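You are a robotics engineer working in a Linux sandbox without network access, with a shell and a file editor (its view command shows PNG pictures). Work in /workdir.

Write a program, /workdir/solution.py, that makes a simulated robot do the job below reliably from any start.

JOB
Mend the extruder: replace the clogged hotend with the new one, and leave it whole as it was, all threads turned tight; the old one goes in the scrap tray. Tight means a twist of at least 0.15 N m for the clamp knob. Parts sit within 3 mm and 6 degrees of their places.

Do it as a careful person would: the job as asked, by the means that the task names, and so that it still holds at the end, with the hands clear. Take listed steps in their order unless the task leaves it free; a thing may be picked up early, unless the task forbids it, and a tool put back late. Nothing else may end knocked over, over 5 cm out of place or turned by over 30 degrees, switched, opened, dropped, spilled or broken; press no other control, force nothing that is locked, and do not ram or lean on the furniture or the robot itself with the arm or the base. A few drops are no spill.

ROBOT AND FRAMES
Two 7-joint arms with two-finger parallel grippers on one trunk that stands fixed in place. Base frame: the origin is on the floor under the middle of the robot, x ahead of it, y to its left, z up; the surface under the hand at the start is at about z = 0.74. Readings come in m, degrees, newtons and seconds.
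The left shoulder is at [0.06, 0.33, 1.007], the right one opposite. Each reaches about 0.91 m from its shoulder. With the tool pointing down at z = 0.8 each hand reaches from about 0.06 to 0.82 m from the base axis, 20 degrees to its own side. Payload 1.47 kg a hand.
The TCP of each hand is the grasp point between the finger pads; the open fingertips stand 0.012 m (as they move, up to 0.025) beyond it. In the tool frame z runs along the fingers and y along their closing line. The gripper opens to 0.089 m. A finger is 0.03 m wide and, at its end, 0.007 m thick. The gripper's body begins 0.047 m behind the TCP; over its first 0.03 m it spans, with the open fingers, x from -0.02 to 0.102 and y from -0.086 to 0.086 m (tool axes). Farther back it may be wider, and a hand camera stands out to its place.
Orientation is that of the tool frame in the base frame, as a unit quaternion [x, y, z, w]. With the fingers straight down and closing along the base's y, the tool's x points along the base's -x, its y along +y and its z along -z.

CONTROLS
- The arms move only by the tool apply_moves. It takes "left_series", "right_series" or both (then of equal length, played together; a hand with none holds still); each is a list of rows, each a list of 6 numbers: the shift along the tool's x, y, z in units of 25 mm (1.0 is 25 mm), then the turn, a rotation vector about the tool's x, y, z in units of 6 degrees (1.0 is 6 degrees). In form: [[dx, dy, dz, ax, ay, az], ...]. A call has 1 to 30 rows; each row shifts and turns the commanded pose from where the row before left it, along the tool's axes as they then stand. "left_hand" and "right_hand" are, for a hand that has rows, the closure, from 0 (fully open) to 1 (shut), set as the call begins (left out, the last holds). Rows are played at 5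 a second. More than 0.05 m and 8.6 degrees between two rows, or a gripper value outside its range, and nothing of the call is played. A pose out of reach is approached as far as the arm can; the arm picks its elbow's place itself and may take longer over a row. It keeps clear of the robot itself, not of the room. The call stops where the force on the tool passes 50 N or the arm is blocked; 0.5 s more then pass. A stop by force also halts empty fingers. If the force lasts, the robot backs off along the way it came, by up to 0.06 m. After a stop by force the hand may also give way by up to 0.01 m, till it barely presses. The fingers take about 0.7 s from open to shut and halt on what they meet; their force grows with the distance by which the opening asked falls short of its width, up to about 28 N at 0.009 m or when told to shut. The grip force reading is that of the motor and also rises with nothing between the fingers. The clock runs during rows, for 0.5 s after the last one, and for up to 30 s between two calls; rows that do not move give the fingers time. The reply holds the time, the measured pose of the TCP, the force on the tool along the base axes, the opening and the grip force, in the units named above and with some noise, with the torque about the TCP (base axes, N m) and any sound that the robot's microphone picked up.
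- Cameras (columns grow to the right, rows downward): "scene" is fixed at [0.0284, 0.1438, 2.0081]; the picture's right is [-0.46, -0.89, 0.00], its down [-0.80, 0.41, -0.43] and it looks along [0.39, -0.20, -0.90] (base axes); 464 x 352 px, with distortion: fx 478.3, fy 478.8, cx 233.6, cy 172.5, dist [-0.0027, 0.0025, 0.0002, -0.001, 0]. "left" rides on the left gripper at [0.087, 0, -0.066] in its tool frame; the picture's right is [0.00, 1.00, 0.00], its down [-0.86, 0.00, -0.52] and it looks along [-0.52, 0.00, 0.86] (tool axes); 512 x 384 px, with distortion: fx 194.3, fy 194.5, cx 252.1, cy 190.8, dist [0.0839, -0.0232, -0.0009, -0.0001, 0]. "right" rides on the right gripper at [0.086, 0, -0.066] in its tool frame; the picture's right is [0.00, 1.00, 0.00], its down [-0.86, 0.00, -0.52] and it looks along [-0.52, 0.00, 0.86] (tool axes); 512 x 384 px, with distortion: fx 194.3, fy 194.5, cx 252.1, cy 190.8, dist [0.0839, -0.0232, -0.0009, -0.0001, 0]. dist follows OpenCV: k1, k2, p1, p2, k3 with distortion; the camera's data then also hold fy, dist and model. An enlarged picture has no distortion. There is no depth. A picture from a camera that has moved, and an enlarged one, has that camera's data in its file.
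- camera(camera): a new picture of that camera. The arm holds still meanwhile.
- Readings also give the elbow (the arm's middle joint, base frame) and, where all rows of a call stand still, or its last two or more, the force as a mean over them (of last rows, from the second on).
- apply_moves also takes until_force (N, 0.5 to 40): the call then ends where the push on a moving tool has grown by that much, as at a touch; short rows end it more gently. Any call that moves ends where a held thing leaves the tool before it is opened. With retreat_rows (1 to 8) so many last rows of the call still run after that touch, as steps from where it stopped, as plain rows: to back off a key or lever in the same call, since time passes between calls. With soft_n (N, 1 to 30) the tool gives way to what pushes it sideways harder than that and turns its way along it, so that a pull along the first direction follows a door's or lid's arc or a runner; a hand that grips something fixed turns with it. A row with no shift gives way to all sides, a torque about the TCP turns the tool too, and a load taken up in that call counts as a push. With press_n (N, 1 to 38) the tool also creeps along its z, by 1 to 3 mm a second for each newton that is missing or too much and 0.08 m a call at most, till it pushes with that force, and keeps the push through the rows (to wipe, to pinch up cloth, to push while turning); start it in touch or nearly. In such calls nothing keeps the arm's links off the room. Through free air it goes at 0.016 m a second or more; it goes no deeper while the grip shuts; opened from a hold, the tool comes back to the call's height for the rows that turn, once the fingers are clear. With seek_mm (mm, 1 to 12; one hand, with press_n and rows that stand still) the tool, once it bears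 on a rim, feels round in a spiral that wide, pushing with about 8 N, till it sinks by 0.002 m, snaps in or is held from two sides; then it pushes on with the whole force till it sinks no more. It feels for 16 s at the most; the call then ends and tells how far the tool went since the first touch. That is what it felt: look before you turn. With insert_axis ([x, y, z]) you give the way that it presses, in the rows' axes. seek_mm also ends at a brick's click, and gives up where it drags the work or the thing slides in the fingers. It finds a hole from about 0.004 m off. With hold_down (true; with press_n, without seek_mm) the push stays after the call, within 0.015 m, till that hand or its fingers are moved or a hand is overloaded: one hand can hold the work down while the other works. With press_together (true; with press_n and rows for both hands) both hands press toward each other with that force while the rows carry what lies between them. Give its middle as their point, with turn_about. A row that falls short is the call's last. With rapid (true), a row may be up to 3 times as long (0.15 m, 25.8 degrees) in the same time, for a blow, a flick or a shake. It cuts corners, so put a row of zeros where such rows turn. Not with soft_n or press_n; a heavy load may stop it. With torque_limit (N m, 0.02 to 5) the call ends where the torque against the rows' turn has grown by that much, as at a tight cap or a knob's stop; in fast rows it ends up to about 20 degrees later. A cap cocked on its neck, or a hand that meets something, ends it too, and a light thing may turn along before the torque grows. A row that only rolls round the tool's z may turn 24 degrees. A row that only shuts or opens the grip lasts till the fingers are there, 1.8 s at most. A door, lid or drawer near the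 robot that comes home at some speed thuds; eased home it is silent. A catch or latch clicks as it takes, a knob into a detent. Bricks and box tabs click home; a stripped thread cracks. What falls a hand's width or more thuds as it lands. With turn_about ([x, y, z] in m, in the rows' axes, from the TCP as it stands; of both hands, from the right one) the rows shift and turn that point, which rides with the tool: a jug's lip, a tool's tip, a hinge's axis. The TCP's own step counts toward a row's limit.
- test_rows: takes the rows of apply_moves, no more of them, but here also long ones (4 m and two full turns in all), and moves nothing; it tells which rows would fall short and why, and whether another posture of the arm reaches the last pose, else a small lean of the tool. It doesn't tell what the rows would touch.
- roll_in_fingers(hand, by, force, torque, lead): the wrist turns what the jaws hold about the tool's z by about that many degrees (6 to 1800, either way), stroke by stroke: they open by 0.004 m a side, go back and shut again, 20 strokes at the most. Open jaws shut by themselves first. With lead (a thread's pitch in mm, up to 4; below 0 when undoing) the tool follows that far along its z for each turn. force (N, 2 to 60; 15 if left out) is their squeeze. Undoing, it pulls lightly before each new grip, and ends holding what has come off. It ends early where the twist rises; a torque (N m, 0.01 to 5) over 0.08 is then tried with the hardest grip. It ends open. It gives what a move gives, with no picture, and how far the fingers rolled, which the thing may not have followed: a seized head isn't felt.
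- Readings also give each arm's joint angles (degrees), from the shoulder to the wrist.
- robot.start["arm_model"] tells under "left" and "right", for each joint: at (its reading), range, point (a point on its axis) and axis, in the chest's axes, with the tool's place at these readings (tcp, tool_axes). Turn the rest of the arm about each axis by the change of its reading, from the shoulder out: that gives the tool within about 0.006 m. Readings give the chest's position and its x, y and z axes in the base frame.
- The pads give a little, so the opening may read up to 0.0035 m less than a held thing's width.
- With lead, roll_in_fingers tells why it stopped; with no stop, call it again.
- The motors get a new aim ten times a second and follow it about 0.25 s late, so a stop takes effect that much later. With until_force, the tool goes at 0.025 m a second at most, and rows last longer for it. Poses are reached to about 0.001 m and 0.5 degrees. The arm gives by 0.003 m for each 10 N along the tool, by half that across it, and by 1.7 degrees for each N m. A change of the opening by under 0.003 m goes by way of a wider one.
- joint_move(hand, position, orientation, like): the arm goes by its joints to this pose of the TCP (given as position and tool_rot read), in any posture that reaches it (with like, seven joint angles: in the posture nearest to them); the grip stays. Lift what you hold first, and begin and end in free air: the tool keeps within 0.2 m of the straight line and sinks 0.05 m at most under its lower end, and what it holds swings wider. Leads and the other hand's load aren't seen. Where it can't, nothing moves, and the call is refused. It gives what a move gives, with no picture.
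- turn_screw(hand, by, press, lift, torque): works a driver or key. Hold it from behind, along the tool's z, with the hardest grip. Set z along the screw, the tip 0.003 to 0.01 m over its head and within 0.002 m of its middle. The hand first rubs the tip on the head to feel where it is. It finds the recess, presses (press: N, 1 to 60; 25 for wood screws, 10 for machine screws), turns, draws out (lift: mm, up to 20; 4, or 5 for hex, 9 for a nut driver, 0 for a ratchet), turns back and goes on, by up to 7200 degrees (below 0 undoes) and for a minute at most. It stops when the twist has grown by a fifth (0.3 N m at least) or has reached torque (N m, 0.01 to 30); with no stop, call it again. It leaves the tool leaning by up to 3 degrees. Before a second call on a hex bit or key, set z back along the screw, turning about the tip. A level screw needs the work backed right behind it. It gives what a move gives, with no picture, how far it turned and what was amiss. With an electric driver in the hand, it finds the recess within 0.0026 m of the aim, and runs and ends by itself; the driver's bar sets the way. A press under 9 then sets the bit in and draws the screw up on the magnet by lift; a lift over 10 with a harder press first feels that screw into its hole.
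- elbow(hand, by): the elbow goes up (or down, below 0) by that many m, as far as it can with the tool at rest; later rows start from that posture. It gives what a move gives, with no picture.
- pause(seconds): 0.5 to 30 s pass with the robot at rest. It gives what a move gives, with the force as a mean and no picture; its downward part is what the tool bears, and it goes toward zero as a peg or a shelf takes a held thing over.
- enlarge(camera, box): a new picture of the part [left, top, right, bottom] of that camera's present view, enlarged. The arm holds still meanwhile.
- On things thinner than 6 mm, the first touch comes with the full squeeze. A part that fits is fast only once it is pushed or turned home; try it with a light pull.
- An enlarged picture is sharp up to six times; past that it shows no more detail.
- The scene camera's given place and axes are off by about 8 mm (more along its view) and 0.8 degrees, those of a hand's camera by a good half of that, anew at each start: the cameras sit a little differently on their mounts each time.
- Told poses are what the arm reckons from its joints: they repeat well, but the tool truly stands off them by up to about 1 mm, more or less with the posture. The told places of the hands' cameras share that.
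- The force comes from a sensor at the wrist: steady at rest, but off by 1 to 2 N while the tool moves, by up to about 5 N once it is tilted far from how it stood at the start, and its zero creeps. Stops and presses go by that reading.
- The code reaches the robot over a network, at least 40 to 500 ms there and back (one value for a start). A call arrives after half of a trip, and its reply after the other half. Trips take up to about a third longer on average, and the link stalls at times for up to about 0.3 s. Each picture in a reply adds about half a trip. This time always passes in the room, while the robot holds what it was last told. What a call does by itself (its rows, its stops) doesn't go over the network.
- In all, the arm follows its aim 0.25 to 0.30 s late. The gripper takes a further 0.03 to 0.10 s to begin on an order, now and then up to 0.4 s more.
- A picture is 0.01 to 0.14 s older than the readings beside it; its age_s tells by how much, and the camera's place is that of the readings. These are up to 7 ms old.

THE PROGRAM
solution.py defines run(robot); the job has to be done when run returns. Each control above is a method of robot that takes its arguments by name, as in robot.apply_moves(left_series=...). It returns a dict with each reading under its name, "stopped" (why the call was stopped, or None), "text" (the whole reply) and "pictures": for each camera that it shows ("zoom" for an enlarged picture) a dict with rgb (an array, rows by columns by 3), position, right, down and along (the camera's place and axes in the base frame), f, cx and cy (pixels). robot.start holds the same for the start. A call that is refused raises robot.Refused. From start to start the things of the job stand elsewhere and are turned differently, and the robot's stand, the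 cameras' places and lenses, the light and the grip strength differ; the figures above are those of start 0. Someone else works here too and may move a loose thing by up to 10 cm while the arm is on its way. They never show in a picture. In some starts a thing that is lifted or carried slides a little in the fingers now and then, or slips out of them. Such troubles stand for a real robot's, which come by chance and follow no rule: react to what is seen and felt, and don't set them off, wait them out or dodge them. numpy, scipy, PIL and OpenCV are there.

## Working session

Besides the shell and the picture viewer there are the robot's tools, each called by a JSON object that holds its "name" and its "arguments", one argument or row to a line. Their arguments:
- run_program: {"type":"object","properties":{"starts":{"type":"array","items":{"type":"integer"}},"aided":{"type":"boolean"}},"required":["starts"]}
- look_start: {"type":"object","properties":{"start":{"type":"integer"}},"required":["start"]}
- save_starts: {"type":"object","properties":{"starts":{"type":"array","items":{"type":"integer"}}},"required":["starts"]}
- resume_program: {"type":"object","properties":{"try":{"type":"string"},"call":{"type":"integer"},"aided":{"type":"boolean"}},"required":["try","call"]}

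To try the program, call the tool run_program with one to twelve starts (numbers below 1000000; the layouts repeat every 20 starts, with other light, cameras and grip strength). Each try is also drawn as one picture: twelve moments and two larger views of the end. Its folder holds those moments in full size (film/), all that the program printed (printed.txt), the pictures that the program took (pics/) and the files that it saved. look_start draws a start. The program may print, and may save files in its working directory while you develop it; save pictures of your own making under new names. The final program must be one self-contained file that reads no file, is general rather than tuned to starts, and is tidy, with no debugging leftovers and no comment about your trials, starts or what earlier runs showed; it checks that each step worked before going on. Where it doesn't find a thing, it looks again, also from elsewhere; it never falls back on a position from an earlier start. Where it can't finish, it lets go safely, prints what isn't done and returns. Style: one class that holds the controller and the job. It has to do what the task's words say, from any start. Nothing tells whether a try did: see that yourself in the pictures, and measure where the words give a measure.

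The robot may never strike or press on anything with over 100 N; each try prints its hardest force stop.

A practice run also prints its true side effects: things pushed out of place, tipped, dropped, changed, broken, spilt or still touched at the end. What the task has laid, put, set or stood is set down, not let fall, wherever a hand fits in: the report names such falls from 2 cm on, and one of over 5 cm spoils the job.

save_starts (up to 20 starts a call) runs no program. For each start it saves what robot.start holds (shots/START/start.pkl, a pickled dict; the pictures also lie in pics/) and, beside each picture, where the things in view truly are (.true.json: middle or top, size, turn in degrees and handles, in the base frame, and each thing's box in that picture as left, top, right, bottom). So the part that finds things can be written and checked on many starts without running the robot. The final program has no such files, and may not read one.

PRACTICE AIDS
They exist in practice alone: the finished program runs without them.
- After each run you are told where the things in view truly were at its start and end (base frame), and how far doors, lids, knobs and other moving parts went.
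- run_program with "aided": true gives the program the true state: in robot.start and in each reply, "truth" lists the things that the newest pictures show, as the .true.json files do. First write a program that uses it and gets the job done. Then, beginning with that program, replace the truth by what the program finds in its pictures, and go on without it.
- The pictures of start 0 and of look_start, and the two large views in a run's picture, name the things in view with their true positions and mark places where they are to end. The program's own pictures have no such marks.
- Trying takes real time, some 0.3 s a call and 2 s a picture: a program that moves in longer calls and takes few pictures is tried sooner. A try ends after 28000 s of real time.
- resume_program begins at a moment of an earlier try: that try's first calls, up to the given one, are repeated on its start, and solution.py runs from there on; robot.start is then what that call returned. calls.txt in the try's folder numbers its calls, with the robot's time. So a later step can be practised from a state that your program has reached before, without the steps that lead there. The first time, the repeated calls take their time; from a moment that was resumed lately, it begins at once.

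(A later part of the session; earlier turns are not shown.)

```bash
cd /workdir; ls; ls dev; cat dev/p1_model.py
```

```text
dev
pics
runs
shots
solution.py
start0
truth20.txt
base.py
c.pkl
calib.py
e1.py
e2.py
e3.py
e4.py
model.py
mont.py
p1_model.py
p2_vision.py
proto.py
stats.py
t1.py
top.py
"""Swap the extruder's clogged hotend for the new one.

The knobs, the fan shroud and the clamp come off and are set aside, the old hotend goes in the scrap tray,
and everything goes back together round the new one. Things are found by fitting simple solid models to
the hand cameras' pictures. Poses are 4 x 4 matrices in metres; the models are drawn in millimetres.
"""
from types import SimpleNamespace as Record

import cv2
import numpy as np
from numpy.linalg import inv, norm
from scipy import ndimage
from scipy.optimize import least_squares
from scipy.spatial.transform import Rotation

MM = 0.001
DEG = np.pi / 180
TABLE = 0.74
SHOULDER = {"left": np.array([0.06, 0.33]), "right": np.array([0.06, -0.33])}
REACH = 0.70                # from the shoulder, with the fingers pointing down
ROLL = (15, 320)            # the hand's yaw against the arm's bearing that the last joint allows
WIDEST = 0.0888             # the fingers' full opening
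PITCH = 0.8 * MM            # of the studs' thread
THREAD = 5.2 * MM           # how far a knob travels on it
TIGHT = 0.20                # N m that a knob has to bear: the 0.15 asked for and a margin for the sensor
CELL, MAP_CORNER, MAP_SIZE = 0.005, np.array([0.1, -0.9]), (190, 300)

# Each material's usual tone (red against blue, green against both, lightness) and its spread.
MATERIALS = {
    "mat": ((-0.33, 0.00, 2.78), (0.06, 0.035, 0.22)),
    "teal": ((-0.47, 0.23, 2.68), (0.14, 0.07, 0.25)),
    "orange": ((0.78, 0.03, 2.78), (0.20, 0.08, 0.30)),
    "yellow": ((0.85, 0.34, 2.97), (0.22, 0.10, 0.25)),
    "red": ((0.62, -0.35, 2.75), (0.25, 0.11, 0.28)),
    "black": ((-0.07, 0.00, 2.30), (0.09, 0.05, 0.28)),
    "steel": ((-0.04, 0.00, 3.17), (0.08, 0.04, 0.25)),
    "tarnish": ((0.13, -0.02, 2.85), (0.10, 0.06, 0.28)),
    "shade": ((-0.02, 0.00, 2.55), (0.11, 0.06, 0.35)),
    "burnt": ((0.30, -0.03, 2.25), (0.28, 0.08, 0.30)),
    "hole": ((0.90, 0.10, 2.25), (0.40, 0.30, 0.30)),
    "hand": ((-0.05, 0.00, 2.20), (0.10, 0.05, 0.30)),
}
MATERIAL = {name: i for i, name in enumerate(MATERIALS)}
TONES, SPREADS = np.array(list(MATERIALS.values()), np.float32).transpose(1, 0, 2)
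TO_TONE = np.array([[0.707, 0, -0.707], [-0.408, 0.816, -0.408], [0.2, 0.2, 0.2]], np.float32)
MAT_RGB = np.array([70, 92, 120])


def pose(place=(0, 0, 0), turn=(0, 0, 0)):
    """A pose from a place and a rotation vector or matrix."""
    T = np.eye(4)
    T[:3, :3] = turn if np.ndim(turn) == 2 else Rotation.from_rotvec(turn).as_matrix()
    T[:3, 3] = place
    return T


def offset(T):
    """The six numbers of a pose: its place and its rotation vector."""
    return np.r_[T[:3, 3], Rotation.from_matrix(T[:3, :3]).as_rotvec()]


def apply(T, points):
    return np.asarray(points) @ T[:3, :3].T + T[:3, 3]


def raised(T, by):
    return pose((0, 0, by)) @ T


def spin(degrees):
    return pose(turn=(0, 0, degrees * DEG))


def downward(place, yaw):
    """The tool with its fingers straight down; at yaw 0 its camera is on the robot's side."""
    return pose(place) @ spin(yaw) @ np.diag([-1.0, 1, -1, 1])


def fingertip(gap):
    """How far the fingertips stand beyond the TCP at this opening."""
    return np.sqrt(0.055 ** 2 - (gap / 2 - 0.009) ** 2) - 0.0296


def box(x, y, z, material, ends=None, cut=0):
    """An upright box, with its four upright edges cut off by `cut`."""
    (a, b), (c, d) = sorted(x), sorted(y)
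    outline = [(a + cut, c), (b - cut, c), (b, c + cut), (b, d - cut), (b - cut, d), (a + cut, d), (a, d - cut),
               (a, c + cut)]
    return np.array(outline if cut else outline[::2], float), z, material, ends or material, False


def disc(x, y, radius, z, material):
    """An upright cylinder."""
    angle = np.arange(20) * np.pi / 10
    return np.c_[np.cos(angle), np.sin(angle)] * radius * 1.008 + (x, y), z, material, material, True


def model(solids, frame=np.eye(4)):
    """Convex solids as the planes of their faces and points along their edges."""
    planes, materials, first, samples = [], [], [], []
    for outline, (low, high), side, ends, smooth in solids:
        k, n = len(planes), len(outline)
        first.append(k)
        materials += [MATERIAL[side]] * n + [MATERIAL[ends]] * 2
        for i, (p, q) in enumerate(zip(outline, np.roll(outline, -1, axis=0))):
            out = np.array([q[1] - p[1], p[0] - q[0]]) / norm(q - p)
            planes.append((*out, 0, out @ p))
            edges = [((*p, high), (*q, high), n + 1, False)]
            if high - low > 1:
                edges += [((*p, low), (*q, low), n, False), ((*p, low), (*p, high), (i - 1) % n, smooth)]
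            for a, b, other, outline_only in edges:
                along = np.subtract(b, a)
                count = max(1, round(norm(along) / 1.5))
                samples += [(*(a + along * (j + 0.5) / count), *along / norm(along), k + i, k + other, outline_only)
                            for j in range(count)]
        planes += [(0, 0, -1, -low), (0, 0, 1, high)]
    planes, samples = np.array(planes, float), np.array(samples)
    normals, points = planes[:, :3] @ frame[:3, :3].T, apply(frame, samples[:, :3] * MM)
    middle = (points.min(0) + points.max(0)) / 2
    return Record(normals=normals, depths=planes[:, 3] * MM + normals @ frame[:3, 3], materials=np.array(materials),
                  first=first, points=points, tangents=samples[:, 3:6] @ frame[:3, :3].T,
                  faces=samples[:, 6:8].astype(int), outline_only=samples[:, 8] > 0, middle=middle,
                  radius=norm(points - middle, axis=1).max() + MM)


def hotend(metal, sock):
    solids = [disc(0, 0, 8, (3, 6.5), metal), disc(0, 0, 6, (-3, 3), metal), disc(0, 0, 8, (-7, -3), metal),
              disc(0, 0, 4.8, (-36, -7), "shade"), disc(0, 0, 1.9, (-42, -36), "steel"),
              disc(0, 0, 8, (-55, -41.5), sock)]
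    solids += [box((-11, 11), (-11, 11), (-9.85 - 3.2 * i, -8.3 - 3.2 * i), metal, "shade") for i in range(9)]
    return model(solids, pose((0, 0, 19 * MM), np.array([[0, 0, 1], [1, 0, 0], [0, 1, 0]])))


def fingers(gap):
    """The fingers in the tool's frame, drawn generously: all that they may hide."""
    inner, tip = gap / 2 / MM, fingertip(gap) / MM
    return model([solid for s in (-1, 1) for solid in (
        box((-16.5, 16.5), (s * (inner - 0.8), s * (inner + 8.5)), (tip - 60, tip + 1.5), "hand"),
        box((-16.5, 16.5), (s * inner, s * (inner + 15)), (tip - 60, tip - 16), "hand"),
        box((-22, 22), (s * (inner - 2), s * 90), (-70, tip - 42), "hand"))])


def part(shape, colour, patch, grip=None, width=0, opening=0, seat=0, turns=360):
    """`colour` marks the part out, in a patch of about so many mm2. It is gripped along its y, `width` wide,
    with the fingertips at `grip` (x, z). It looks the same when turned by `turns` degrees."""
    hold = grip and downward((grip[0] * MM, 0, grip[1] * MM + fingertip(width * MM)), 180)
    return Record(shape=shape, colour=MATERIAL[colour], patch=patch * MM ** 2, hold=hold, width=width * MM,
                  opening=min(opening * MM, WIDEST), seat=pose((0, seat * MM, 0)), turns=turns)


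# All of the extruder's parts are drawn where they sit in it: the origin is on the table midway between
# the studs, and x points to the motor.
BODY = model([box((-39, 63.7), (-39.9, 39.9), (0.3, 8), "teal"), box((8, 20), (-8, 8), (8, 29), "teal"),
              box((20, 62), (-21, 21), (8.4, 14), "steel", cut=3.5),
              box((20.1, 61.9), (-20.9, 20.9), (14, 28.5), "black", cut=4.5),
              box((20, 62), (-21, 21), (28.5, 35), "steel", cut=3.5),
              *(box((-6, 6), (9 * s, 39.9 * s), (8, 19), "teal") for s in (-1, 1)),
              *(disc(0, 29 * s, 2.5, (19, 42.2), "steel") for s in (-1, 1))])
CLAMP = model([box((-6, 6), (-9.3, 9.3), (27.6, 31), "orange"),
               *(box((-6, 6), (9.3 * s, 39.9 * s), (19.1, 31), "orange") for s in (-1, 1)),
               *(disc(0, 29 * s, 3.15, (31, 31.02), "hole") for s in (-1, 1))])
SHROUD = model([box((-6.75, 6.75), (-39.9, 39.9), (31.2, 36), "black"), box((-50.1, -6), (-23, 23), (31, 34), "black"),
                box((-48.4, -8.6), (-20, 20), (34, 44), "black"), disc(-28.5, 0, 8.55, (44, 44.1), "steel"),
                *(box((-50.1, -7), (19.8 * s, 23 * s), (8, 31), "black") for s in (-1, 1)),
                *(disc(x, y, 2.2, (44, 44.7), "steel") for x in (-12.5, -44.5) for y in (-16, 16))])
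KNOB = model([disc(0, 0, 5.5, (36, 46), "yellow"), disc(0, 0, 11.45, (46, 57.6), "yellow"),
              disc(0, 0, 2.35, (57.6, 57.8), "hole")])
TRAY = model([box((-65, 65), (-55, 55), (0, 4), "red", cut=4),
              *(box((62 * s, 65 * s), (-51, 51), (4, 28), "red") for s in (-1, 1)),
              *(box((-61, 61), (52 * s, 55 * s), (4, 28), "red") for s in (-1, 1))])
PARTS = {
    "body": part(BODY, "teal", 3000),
    "tray": part(TRAY, "red", 16000, turns=180),
    "old hotend": part(hotend("tarnish", "burnt"), "tarnish", 700, (-25.5, 15), 22, 36),
    "new hotend": part(hotend("steel", "red"), "red", 250, (-25.5, 15), 22, 36),
    "clamp": part(CLAMP, "orange", 1100, (0, 21), 80, 89, turns=180),
    "shroud": part(SHROUD, "black", 3000, (-28.5, 23), 46, 62),
    "left knob": part(KNOB, "yellow", 550, (0, 47.5), 23, 35, seat=29, turns=0),
    "right knob": part(KNOB, "yellow", 550, (0, 47.5), 23, 35, seat=-29, turns=0),
}
KNOBS = ("left knob", "right knob")
```

```bash
cd /workdir; cat dev/p2_vision.py; cat dev/t1.py
```

```text
class Mender:
    """The controller and the job."""

    def __init__(self, robot):
        self.robot = robot
        self.reply = robot.start
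        self.aim = {hand: self.tool(hand) for hand in SHOULDER}
        self.home = dict(self.aim)
        self.busy = set(SHOULDER)
        self.gain, self.mount, self.error = {}, {}, {}
        self.calibrated = set()
        self.places = {}            # name: (what carries it: None, "body" or a hand; its pose in that frame)
        self.mat = np.zeros(MAP_SIZE, bool)
        self.to_do = []

    # ---------------------------------------------------------------- where things are

    def tool(self, hand):
        return pose(self.reply[hand + "_position"], Rotation.from_quat(self.reply[hand + "_tool_rot"]).as_matrix())

    def frame(self, carrier):
        return np.eye(4) if carrier is None else self.tool(carrier) if carrier in SHOULDER else self.where(carrier)

    def where(self, name):
        carrier, T = self.places[name]
        return self.frame(carrier) @ T

    def note(self, name, T, carrier=None):
        self.places[name] = carrier, inv(self.frame(carrier)) @ T

    def middle(self, name):
        return apply(self.where(name), PARTS[name].shape.middle)

    def outline(self, name):
        return apply(self.where(name), PARTS[name].shape.points)

    def with_parts(self, name):
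        """The thing and what is fitted to it, as models with their poses in its frame."""
        return [(PARTS[name].shape, np.eye(4))] + [
            (PARTS[other].shape, T) for other, (carrier, T) in self.places.items() if carrier == name]

    def surroundings(self, name, view):
        """All else that the view may show."""
        return view.fingers + [(PARTS[other].shape, self.where(other)) for other, (carrier, _) in self.places.items()
                               if name not in (other, carrier)]

    @staticmethod
    def resting(name, T, height=TABLE):
        """The pose T, moved up or down so that the thing stands at this height."""
        return raised(T, height - apply(T, PARTS[name].shape.points)[:, 2].min())

    # ---------------------------------------------------------------- pictures

    def view_from(self, hand, picture):
        """A picture made ready for fitting: no distortion, no colour cast, the camera's error taken out."""
        rgb, f, centre = picture["rgb"], picture["f"], np.array([picture["cx"], picture["cy"]])
        if picture.get("dist") is not None:
            lens, plain = (np.array([[f, 0, centre[0]], [0, fy, centre[1]], [0, 0, 1]]) for fy in (picture["fy"], f))
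            rgb = cv2.undistort(rgb, lens, np.array(picture["dist"]), None, plain)
        axes = np.c_[picture["right"], picture["down"], picture["along"]]
        told = pose(picture["position"], Rotation.from_matrix(axes).as_matrix())
        if hand not in self.gain:
            pixels = rgb.reshape(-1, 3).astype(float)
            red, green, blue = pixels.T
            bluish = (blue > 1.25 * red) & (blue > 1.08 * green) & (blue > 40) & (blue < 200)
            self.gain[hand] = MAT_RGB / np.median(pixels[bluish], axis=0) if bluish.any() else np.ones(3)
            self.mount[hand] = Record(T=inv(self.tool(hand)) @ told, f=f, centre=centre, size=rgb.shape[1::-1])
            self.error[hand] = np.eye(4)
        tone = np.log((rgb * self.gain[hand]).astype(np.float32) + 12) @ TO_TONE.T
        return Record(hand=hand, told=told, T=told @ self.error[hand], f=f, centre=centre, tone=tone, blurred={},
                      size=rgb.shape[1::-1], fingers=[(fingers(self.reply[hand + "_finger_gap"]), self.tool(hand))])

    def look(self, hand, point, span):
        """An enlarged view that shows `span` to each side of the point."""
        mount = self.mount[hand]
        x, y, z = apply(inv(self.tool(hand) @ mount.T @ self.error[hand]), point)
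        size = np.array(mount.size)
        half = size / 2 * np.clip(span * mount.f / max(z, 0.02) / (size[1] / 2), 1 / 6, 1)
        at = np.clip(np.array([x, y]) / max(z, 0.02) * mount.f + mount.centre, half, size - half)
        reply = self.robot.enlarge(camera=hand, box=[int(round(edge)) for edge in (*(at - half), *(at + half))])
        return self.view_from(hand, reply["pictures"]["zoom"])

    def look_round(self, hand):
        """The camera's whole view; it also adds to the map of the mat."""
        return self.chart(self.view_from(hand, self.robot.camera(camera=hand)["pictures"][hand]))

    def chart(self, view):
        cells = np.indices(MAP_SIZE).reshape(2, -1).T * CELL + MAP_CORNER
        pixels, depth = self.project(view, np.c_[cells, np.full(len(cells), TABLE)])
        shown = np.flatnonzero(self.inside(view, pixels) & (depth > 0.05) & (depth < 0.7))
        u, v = np.round(pixels[shown]).astype(int).T
        self.mat.flat[shown[self.likeness(self.blur(view, 1.0)[v, u], MATERIAL["mat"]) > 0.55]] = True
        return view

    @staticmethod
    def project(view, points):
        P = apply(inv(view.T), points)
        return P[..., :2] / np.maximum(P[..., 2:], 1e-3) * view.f + view.centre, P[..., 2]

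    @staticmethod
    def inside(view, pixels):
        return ((pixels > 4) & (pixels < np.subtract(view.size, 5))).all(-1)

    @staticmethod
    def rays(view, pixels):
        return np.c_[(pixels - view.centre) / view.f, np.ones(len(pixels))] @ view.T[:3, :3].T

    @staticmethod
    def blur(view, by):
        by = round(by * 4) / 4
        if by not in view.blurred:
            view.blurred[by] = cv2.GaussianBlur(view.tone, (0, 0), by)
        return view.blurred[by]

    @staticmethod
    def likeness(tone, material):
        """From 0 to 1: how well a tone suits the material."""
        return 1 / (1 + ((((tone - TONES[material]) / SPREADS[material]) ** 2).sum(-1) / 6) ** 2)

    def cast(self, view, things, pixels):
        """What these pixels would show: the depth, the material, and which of the things it is (-1: none)."""
        rays = self.rays(view, pixels)
        depth, material, which = np.full(len(rays), np.inf), np.zeros(len(rays), int), np.full(len(rays), -1)
        units = rays / norm(rays, axis=1)[:, None]
        for i, (shape, T) in enumerate(things):
            middle = apply(T, shape.middle) - view.T[:3, 3]
            near = np.flatnonzero(middle @ middle - (units @ middle) ** 2 < shape.radius ** 2)
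            if not len(near):
                continue
            slope = rays[near] @ T[:3, :3] @ shape.normals.T + 1e-12
            reach = (shape.depths - shape.normals @ apply(inv(T), view.T[:3, 3])) / slope
            entries = np.where(slope < 0, reach, -np.inf)
            enter = np.maximum.reduceat(entries, shape.first, axis=1)
            leave = np.minimum.reduceat(np.where(slope > 0, reach, np.inf), shape.first, axis=1)
            hit = np.where((enter < leave) & (enter > 0), enter, np.inf).min(1)
            front = hit < depth[near]
            depth[near[front]], which[near[front]] = hit[front], i
            material[near[front]] = shape.materials[(entries[front] == hit[front, None]).argmax(1)]
        return depth, material, which

    def drawn(self, view, things, others=(), count=30):
        """A grid of pixels over the things: those that show them, their materials, and the area of each."""
        corners, depth = self.project(view, np.vstack([apply(T, shape.points[::5]) for shape, T in things]))
        low, high = corners.min(0), corners.max(0)
        step = np.sqrt(np.prod(high - low + 1)) / count
        pixels = np.mgrid[low[0]:high[0]:step, low[1]:high[1]:step].reshape(2, -1).T
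        _, material, which = self.cast(view, [*things, *others], pixels)
        own = (which >= 0) & (which < len(things))
        return pixels[own], material[own], (step * depth.mean() / view.f) ** 2

    def edges(self, view, things, others, reach):
        """Points on the things' visible edges, each with how far the picture's edge lies from it."""
        P, along = [], []
        for shape, T in things:
            facing = (shape.normals @ apply(inv(T), view.T[:3, 3]) > shape.depths)[shape.faces]
            used = np.where(shape.outline_only, facing[:, 0] != facing[:, 1], facing.any(1))
            P.append(apply(T, shape.points[used]))
            along.append(shape.tangents[used] @ T[:3, :3].T)
        P, along = np.vstack(P), np.vstack(along)
        pixels, depth = self.project(view, P)
        across = (self.project(view, P + along * 1e-4)[0] - pixels)[:, ::-1] * (1, -1)
        across /= norm(across, axis=1)[:, None] + 1e-12
        aside = across * (0.03 * MM * view.f / np.maximum(depth, 0.02))[:, None]
        nearest, material, which = (a.reshape(2, -1) for a in self.cast(
            view, [*things, *others], np.vstack([pixels + aside, pixels - aside])))
        shown = (self.inside(view, pixels) & (depth > 0.02) & (nearest.min(0) > depth - 1.5 * MM)
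                 & ((which >= 0) & (which < len(things))).any(0) & (material[0] != material[1])
                 & (material != MATERIAL["hand"]).all(0))
        if shown.sum() < 15:
            return None
        P, pixels, depth, across = P[shown], pixels[shown], depth[shown], across[shown]
        step = TONES[material[0, shown]] - TONES[material[1, shown]]
        size = norm(step, axis=1)
        span = max(2.5, reach * view.f / np.median(depth))
        blur = max(0.75, span / 8)
        ticks = np.arange(-12, 13) * span / 10
        at = (pixels[:, None] + ticks[:, None] * across[:, None]).astype(np.float32)
        profile = cv2.remap(self.blur(view, blur), at, None, cv2.INTER_LINEAR, borderMode=cv2.BORDER_REPLICATE)
        profile = np.einsum("ntc,nc->nt", profile, step / size[:, None])
        rise = (profile[:, 2:] - profile[:, :-2]) / (span / 5) * 2.5 * np.hypot(blur, 1)
        peak = (rise[:, 1:-1] >= rise[:, 2:]) & (rise[:, 1:-1] >= rise[:, :-2])
        merit = peak * np.tanh(1.5 * rise[:, 1:-1] / size[:, None]) * np.exp(-0.85 * (ticks[2:-2] / span) ** 2)
        best = merit.argmax(1)
        before, top, after = (rise[np.arange(len(best)), best + k] for k in range(3))
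        between = np.clip((before - after) / np.minimum(2 * (before - 2 * top + after), -1e-9), -0.5, 0.5)
        strength = (merit.max(1) > 0) * np.clip((top - 0.04) / 0.15, 0, 1) * np.clip(3 * top / size, 0, 1)
        normal = np.c_[across, -(across * (pixels - view.centre)).sum(1) / view.f] @ view.T[:3, :3].T
        return Record(points=P, normal=normal, strength=strength, pixel=np.median(depth) / view.f,
                      miss=(ticks[2:-2][best] + between * span / 10) * depth / view.f)

    def fit(self, name, view, guess, spread, axes=np.eye(3), reach=4 * MM, whole=False):
        """The pose near `guess` at which the thing's edges lie on the picture's, and how well they do (0 to 1).

        `spread` is how far it may be off, along and about `axes`, in mm and degrees. With `whole`, the parts
        fitted to it count as well.
        """
        group, others = self.with_parts(name), self.surroundings(name, view)
        own = len(group) if whole else 1
        about = pose(apply(guess, PARTS[name].shape.middle), axes)
        stiffness = 1 / (np.array(spread) * ([MM] * 3 + [DEG] * 3)) ** 2
        change, T = np.zeros(6), guess
        for span in np.r_[np.geomspace(reach, MM, 7), MM, MM]:
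            things = [(shape, T @ fitted) for shape, fitted in group]
            edges = self.edges(view, things[:own], things[own:] + others, span)
            if edges is None:
                return Record(T=guess, match=0, edge=0, cover=0)
            normal = edges.normal @ axes
            J = np.c_[normal, np.cross(apply(inv(about), edges.points) - change[:3], normal)]
            scale = max(span / 3, 0.6 * edges.pixel)
            weight = edges.strength / (1 + (edges.miss / scale) ** 2) / (2 * scale) ** 2
            known = J.T @ (J * weight[:, None])
            change += np.linalg.solve(known + np.diag(stiffness), J.T @ (weight * edges.miss) - stiffness * change)
            T = about @ pose(change[:3], change[3:]) @ inv(about) @ guess
        edge = np.mean((np.abs(edges.miss) < max(0.5 * MM, edges.pixel)) & (edges.strength > 0.3))
        pixels, material, _ = self.drawn(view, things[:own], things[own:] + others)
        shown = self.inside(view, pixels)
        u, v = np.round(pixels[shown]).astype(int).T
        cover = self.likeness(view.tone[v, u], material[shown]).mean() if shown.sum() > 20 else 0
        return Record(T=T, match=min(edge, cover), edge=edge, cover=cover, about=about, known=known)

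    def on_table(self, hand):
        """How a thing that rests on the table may be off its guessed pose, as this camera sees it."""
        height, tilt = (0.4, 0.15) if hand in self.calibrated else (6, 0.7)
        return 10, 10, height, tilt, tilt, 15

    def search(self, name, view):
        """Look for the thing all over the view. Gives the best fit, or None."""
        info, group, others = PARTS[name], self.with_parts(name), self.surroundings(name, view)
        grid = np.mgrid[1:view.size[0]:3, 1:view.size[1]:3].T
        behind = self.cast(view, others, grid.reshape(-1, 2))[1].reshape(grid.shape[:2])
        behind = cv2.resize(behind.astype(np.uint8), view.size, interpolation=cv2.INTER_NEAREST)
        explained = self.likeness(view.tone, behind)
        hidden = cv2.dilate(np.uint8(behind == MATERIAL["hand"]), np.ones((5, 5))) > 0
        gains = np.array([np.where(hidden, 0, self.likeness(view.tone, m) - explained - 0.3)
                          for m in range(len(MATERIALS))])
        guesses = []
        for centre, spot, pixel in self.patches(info, view, gains[info.colour] > 0.15):
            shifts = np.mgrid[-8:9, -8:9].reshape(2, -1).T * max(1.0, info.shape.radius / 30 / pixel)
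            for rest in self.rests(name):
                T = self.resting(name, pose(spot - apply(rest, info.shape.middle)) @ rest)
                pixels, material, area = self.drawn(view, [(shape, T @ fitted) for shape, fitted in group], count=22)
                if not (material == info.colour).any():
                    continue
                tried = shifts + centre - pixels[material == info.colour].mean(0)
                u, v = np.clip(np.round(pixels + tried[:, None]), 0, np.subtract(view.size, 1)).astype(int).T
                score = gains[material[:, None], v, u].sum(0) * area
                middle = apply(T, info.shape.middle)
                moved = self.on_level(view, self.project(view, middle)[0] + tried[score.argmax()], middle[2])
                guesses.append((score.max(), pose(moved - middle) @ T))
        guesses.sort(key=lambda guess: -guess[0])
        fits = [self.fit(name, view, T, self.on_table(view.hand), reach=info.shape.radius / 12 + 2 * MM, whole=True)
                for score, T in guesses[:5] if score > 0.6 * guesses[0][0] > 0]
        best = max(fits, key=lambda fit: fit.edge + fit.cover, default=None)
        return best if best and best.match > 0.5 else None

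    def patches(self, info, view, mask):
        """Patches of a thing's colour that have about its size: their pixel, place and scale."""
        join = max(1, round(0.1 * info.shape.radius * view.f / (view.T[2, 3] - TABLE + 0.05)))
        labels, count = ndimage.label(cv2.dilate(np.uint8(mask), np.ones((2 * join + 1,) * 2)))
        labels, found = labels * mask, []
        for label, pixels in enumerate(np.bincount(labels.ravel())):
            if label == 0 or pixels < 6:
                continue
            centre = np.argwhere(labels == label).mean(0)[::-1]
            spot = self.on_level(view, centre, TABLE + 0.015)
            pixel = self.project(view, spot)[1] / view.f
            share = pixels * pixel ** 2 / info.patch
            if pixel > 0 and 0.12 < share < 4 and 0.15 < spot[0] < 0.95 and abs(spot[1]) < 0.75:
                found.append((abs(np.log(share)), centre, spot, pixel))
        return [patch[1:] for patch in sorted(found, key=lambda patch: patch[0])[:5]]

    def on_level(self, view, pixel, height):
        ray = self.rays(view, pixel[None])[0]
        return view.T[:3, 3] + ray * (height - view.T[2, 3]) / min(ray[2], -1e-3)

    @staticmethod
    def rests(name):
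        """The ways in which the thing may lie."""
        return [spin(yaw) for yaw in range(0, PARTS[name].turns or 1, 12)]

    def level(self, name, T):
        """The pose of a thing that was seen on the table, with the camera's tilt and height error taken out."""
        up = T[2, :3]
        rest = max(self.rests(name), key=lambda rest: rest[2, :3] @ up)
        tilt = Rotation.align_vectors([[0, 0, 1]], [T[:3, :3] @ rest[2, :3]])[0].as_matrix()
        about = pose(apply(T, PARTS[name].shape.middle))
        return self.resting(name, about @ pose(turn=tilt) @ inv(about) @ T)

    def solve_camera(self, hand, sightings):
        """The camera's error on its mount that makes several views of the extruder agree."""
        start = self.where("body")
        roots = [np.linalg.cholesky(fit.known + 1e-6 * np.eye(6)).T for _, fit in sightings]

        def misfit(x):
            error, body = pose(x[:3], x[3:6]), start @ pose((*x[6:8], 0), (0, 0, x[8]))
            rows = [x[:3] / (5 * MM), x[3:6] / (0.5 * DEG)]
            for (view, fit), root in zip(sightings, roots):
                seen = view.T @ inv(view.told @ error) @ body
                rows.append(root @ offset(inv(fit.about) @ seen @ inv(fit.T) @ fit.about) / 2)
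            return np.concatenate(rows)

        x = least_squares(misfit, np.zeros(9), x_scale=MM, loss="soft_l1").x
        self.error[hand] = pose(x[:3], x[3:6])
        self.note("body", start @ pose((*x[6:8], 0), (0, 0, x[8])))
        return max(norm(apply(view.told @ self.error[hand] @ inv(view.T) @ fit.T, BODY.middle) - self.middle("body"))
                   for view, fit in sightings)

import pickle,json,time,sys
exec(open('/workdir/dev/p1_model.py').read()+open('/workdir/dev/p2_vision.py').read())
for s in range(20):
    d=pickle.load(open(f'/workdir/shots/{s}/start.pkl','rb'))
    T=sum((json.load(open(f'/workdir/shots/{s}/pics/000_{c}.true.json'))['things'] for c in ('scene','left','right')),[])
    g=lambda n:[t for t in T if t['name']==n][0]
    m=Mender(Record(start=d))
    for n in ('old hotend','clamp','shroud')+KNOBS: m.places[n]=('body',PARTS[n].seat)
    views=[m.chart(m.view_from(h,d['pictures'][h])) for h in ('right','left')]
    out=f'{s:2d}'; t=time.time()
    for name,tn in (('body','extruder body'),('tray','scrap tray'),('new hotend','new hotend')):
        fs=[m.search(name,v) for v in views]; out+=' |'
        for f in fs:
            if f is None: out+='        -          '; continue
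            L=m.level(name,f.T); c=apply(L,PARTS[name].shape.middle); tr=g(tn); per=PARTS[name].turns
            ya=(np.degrees(np.arctan2(L[1,0],L[0,0]))-tr['yaw']-90+per/2)%per-per/2
            out+=f' {norm(c[:2]-tr["centre"][:2])*1000:4.0f}mm{ya:4.0f} {f.edge:.2f} {f.cover:.2f}'
        fs=[f for f in fs if f]
        if fs: m.note(name,m.level(name,max(fs,key=lambda f:f.match).T))
        elif name=='body': m.note('body',pose((5,5,0)))
    print(out,f'{time.time()-t:.1f}s')
```

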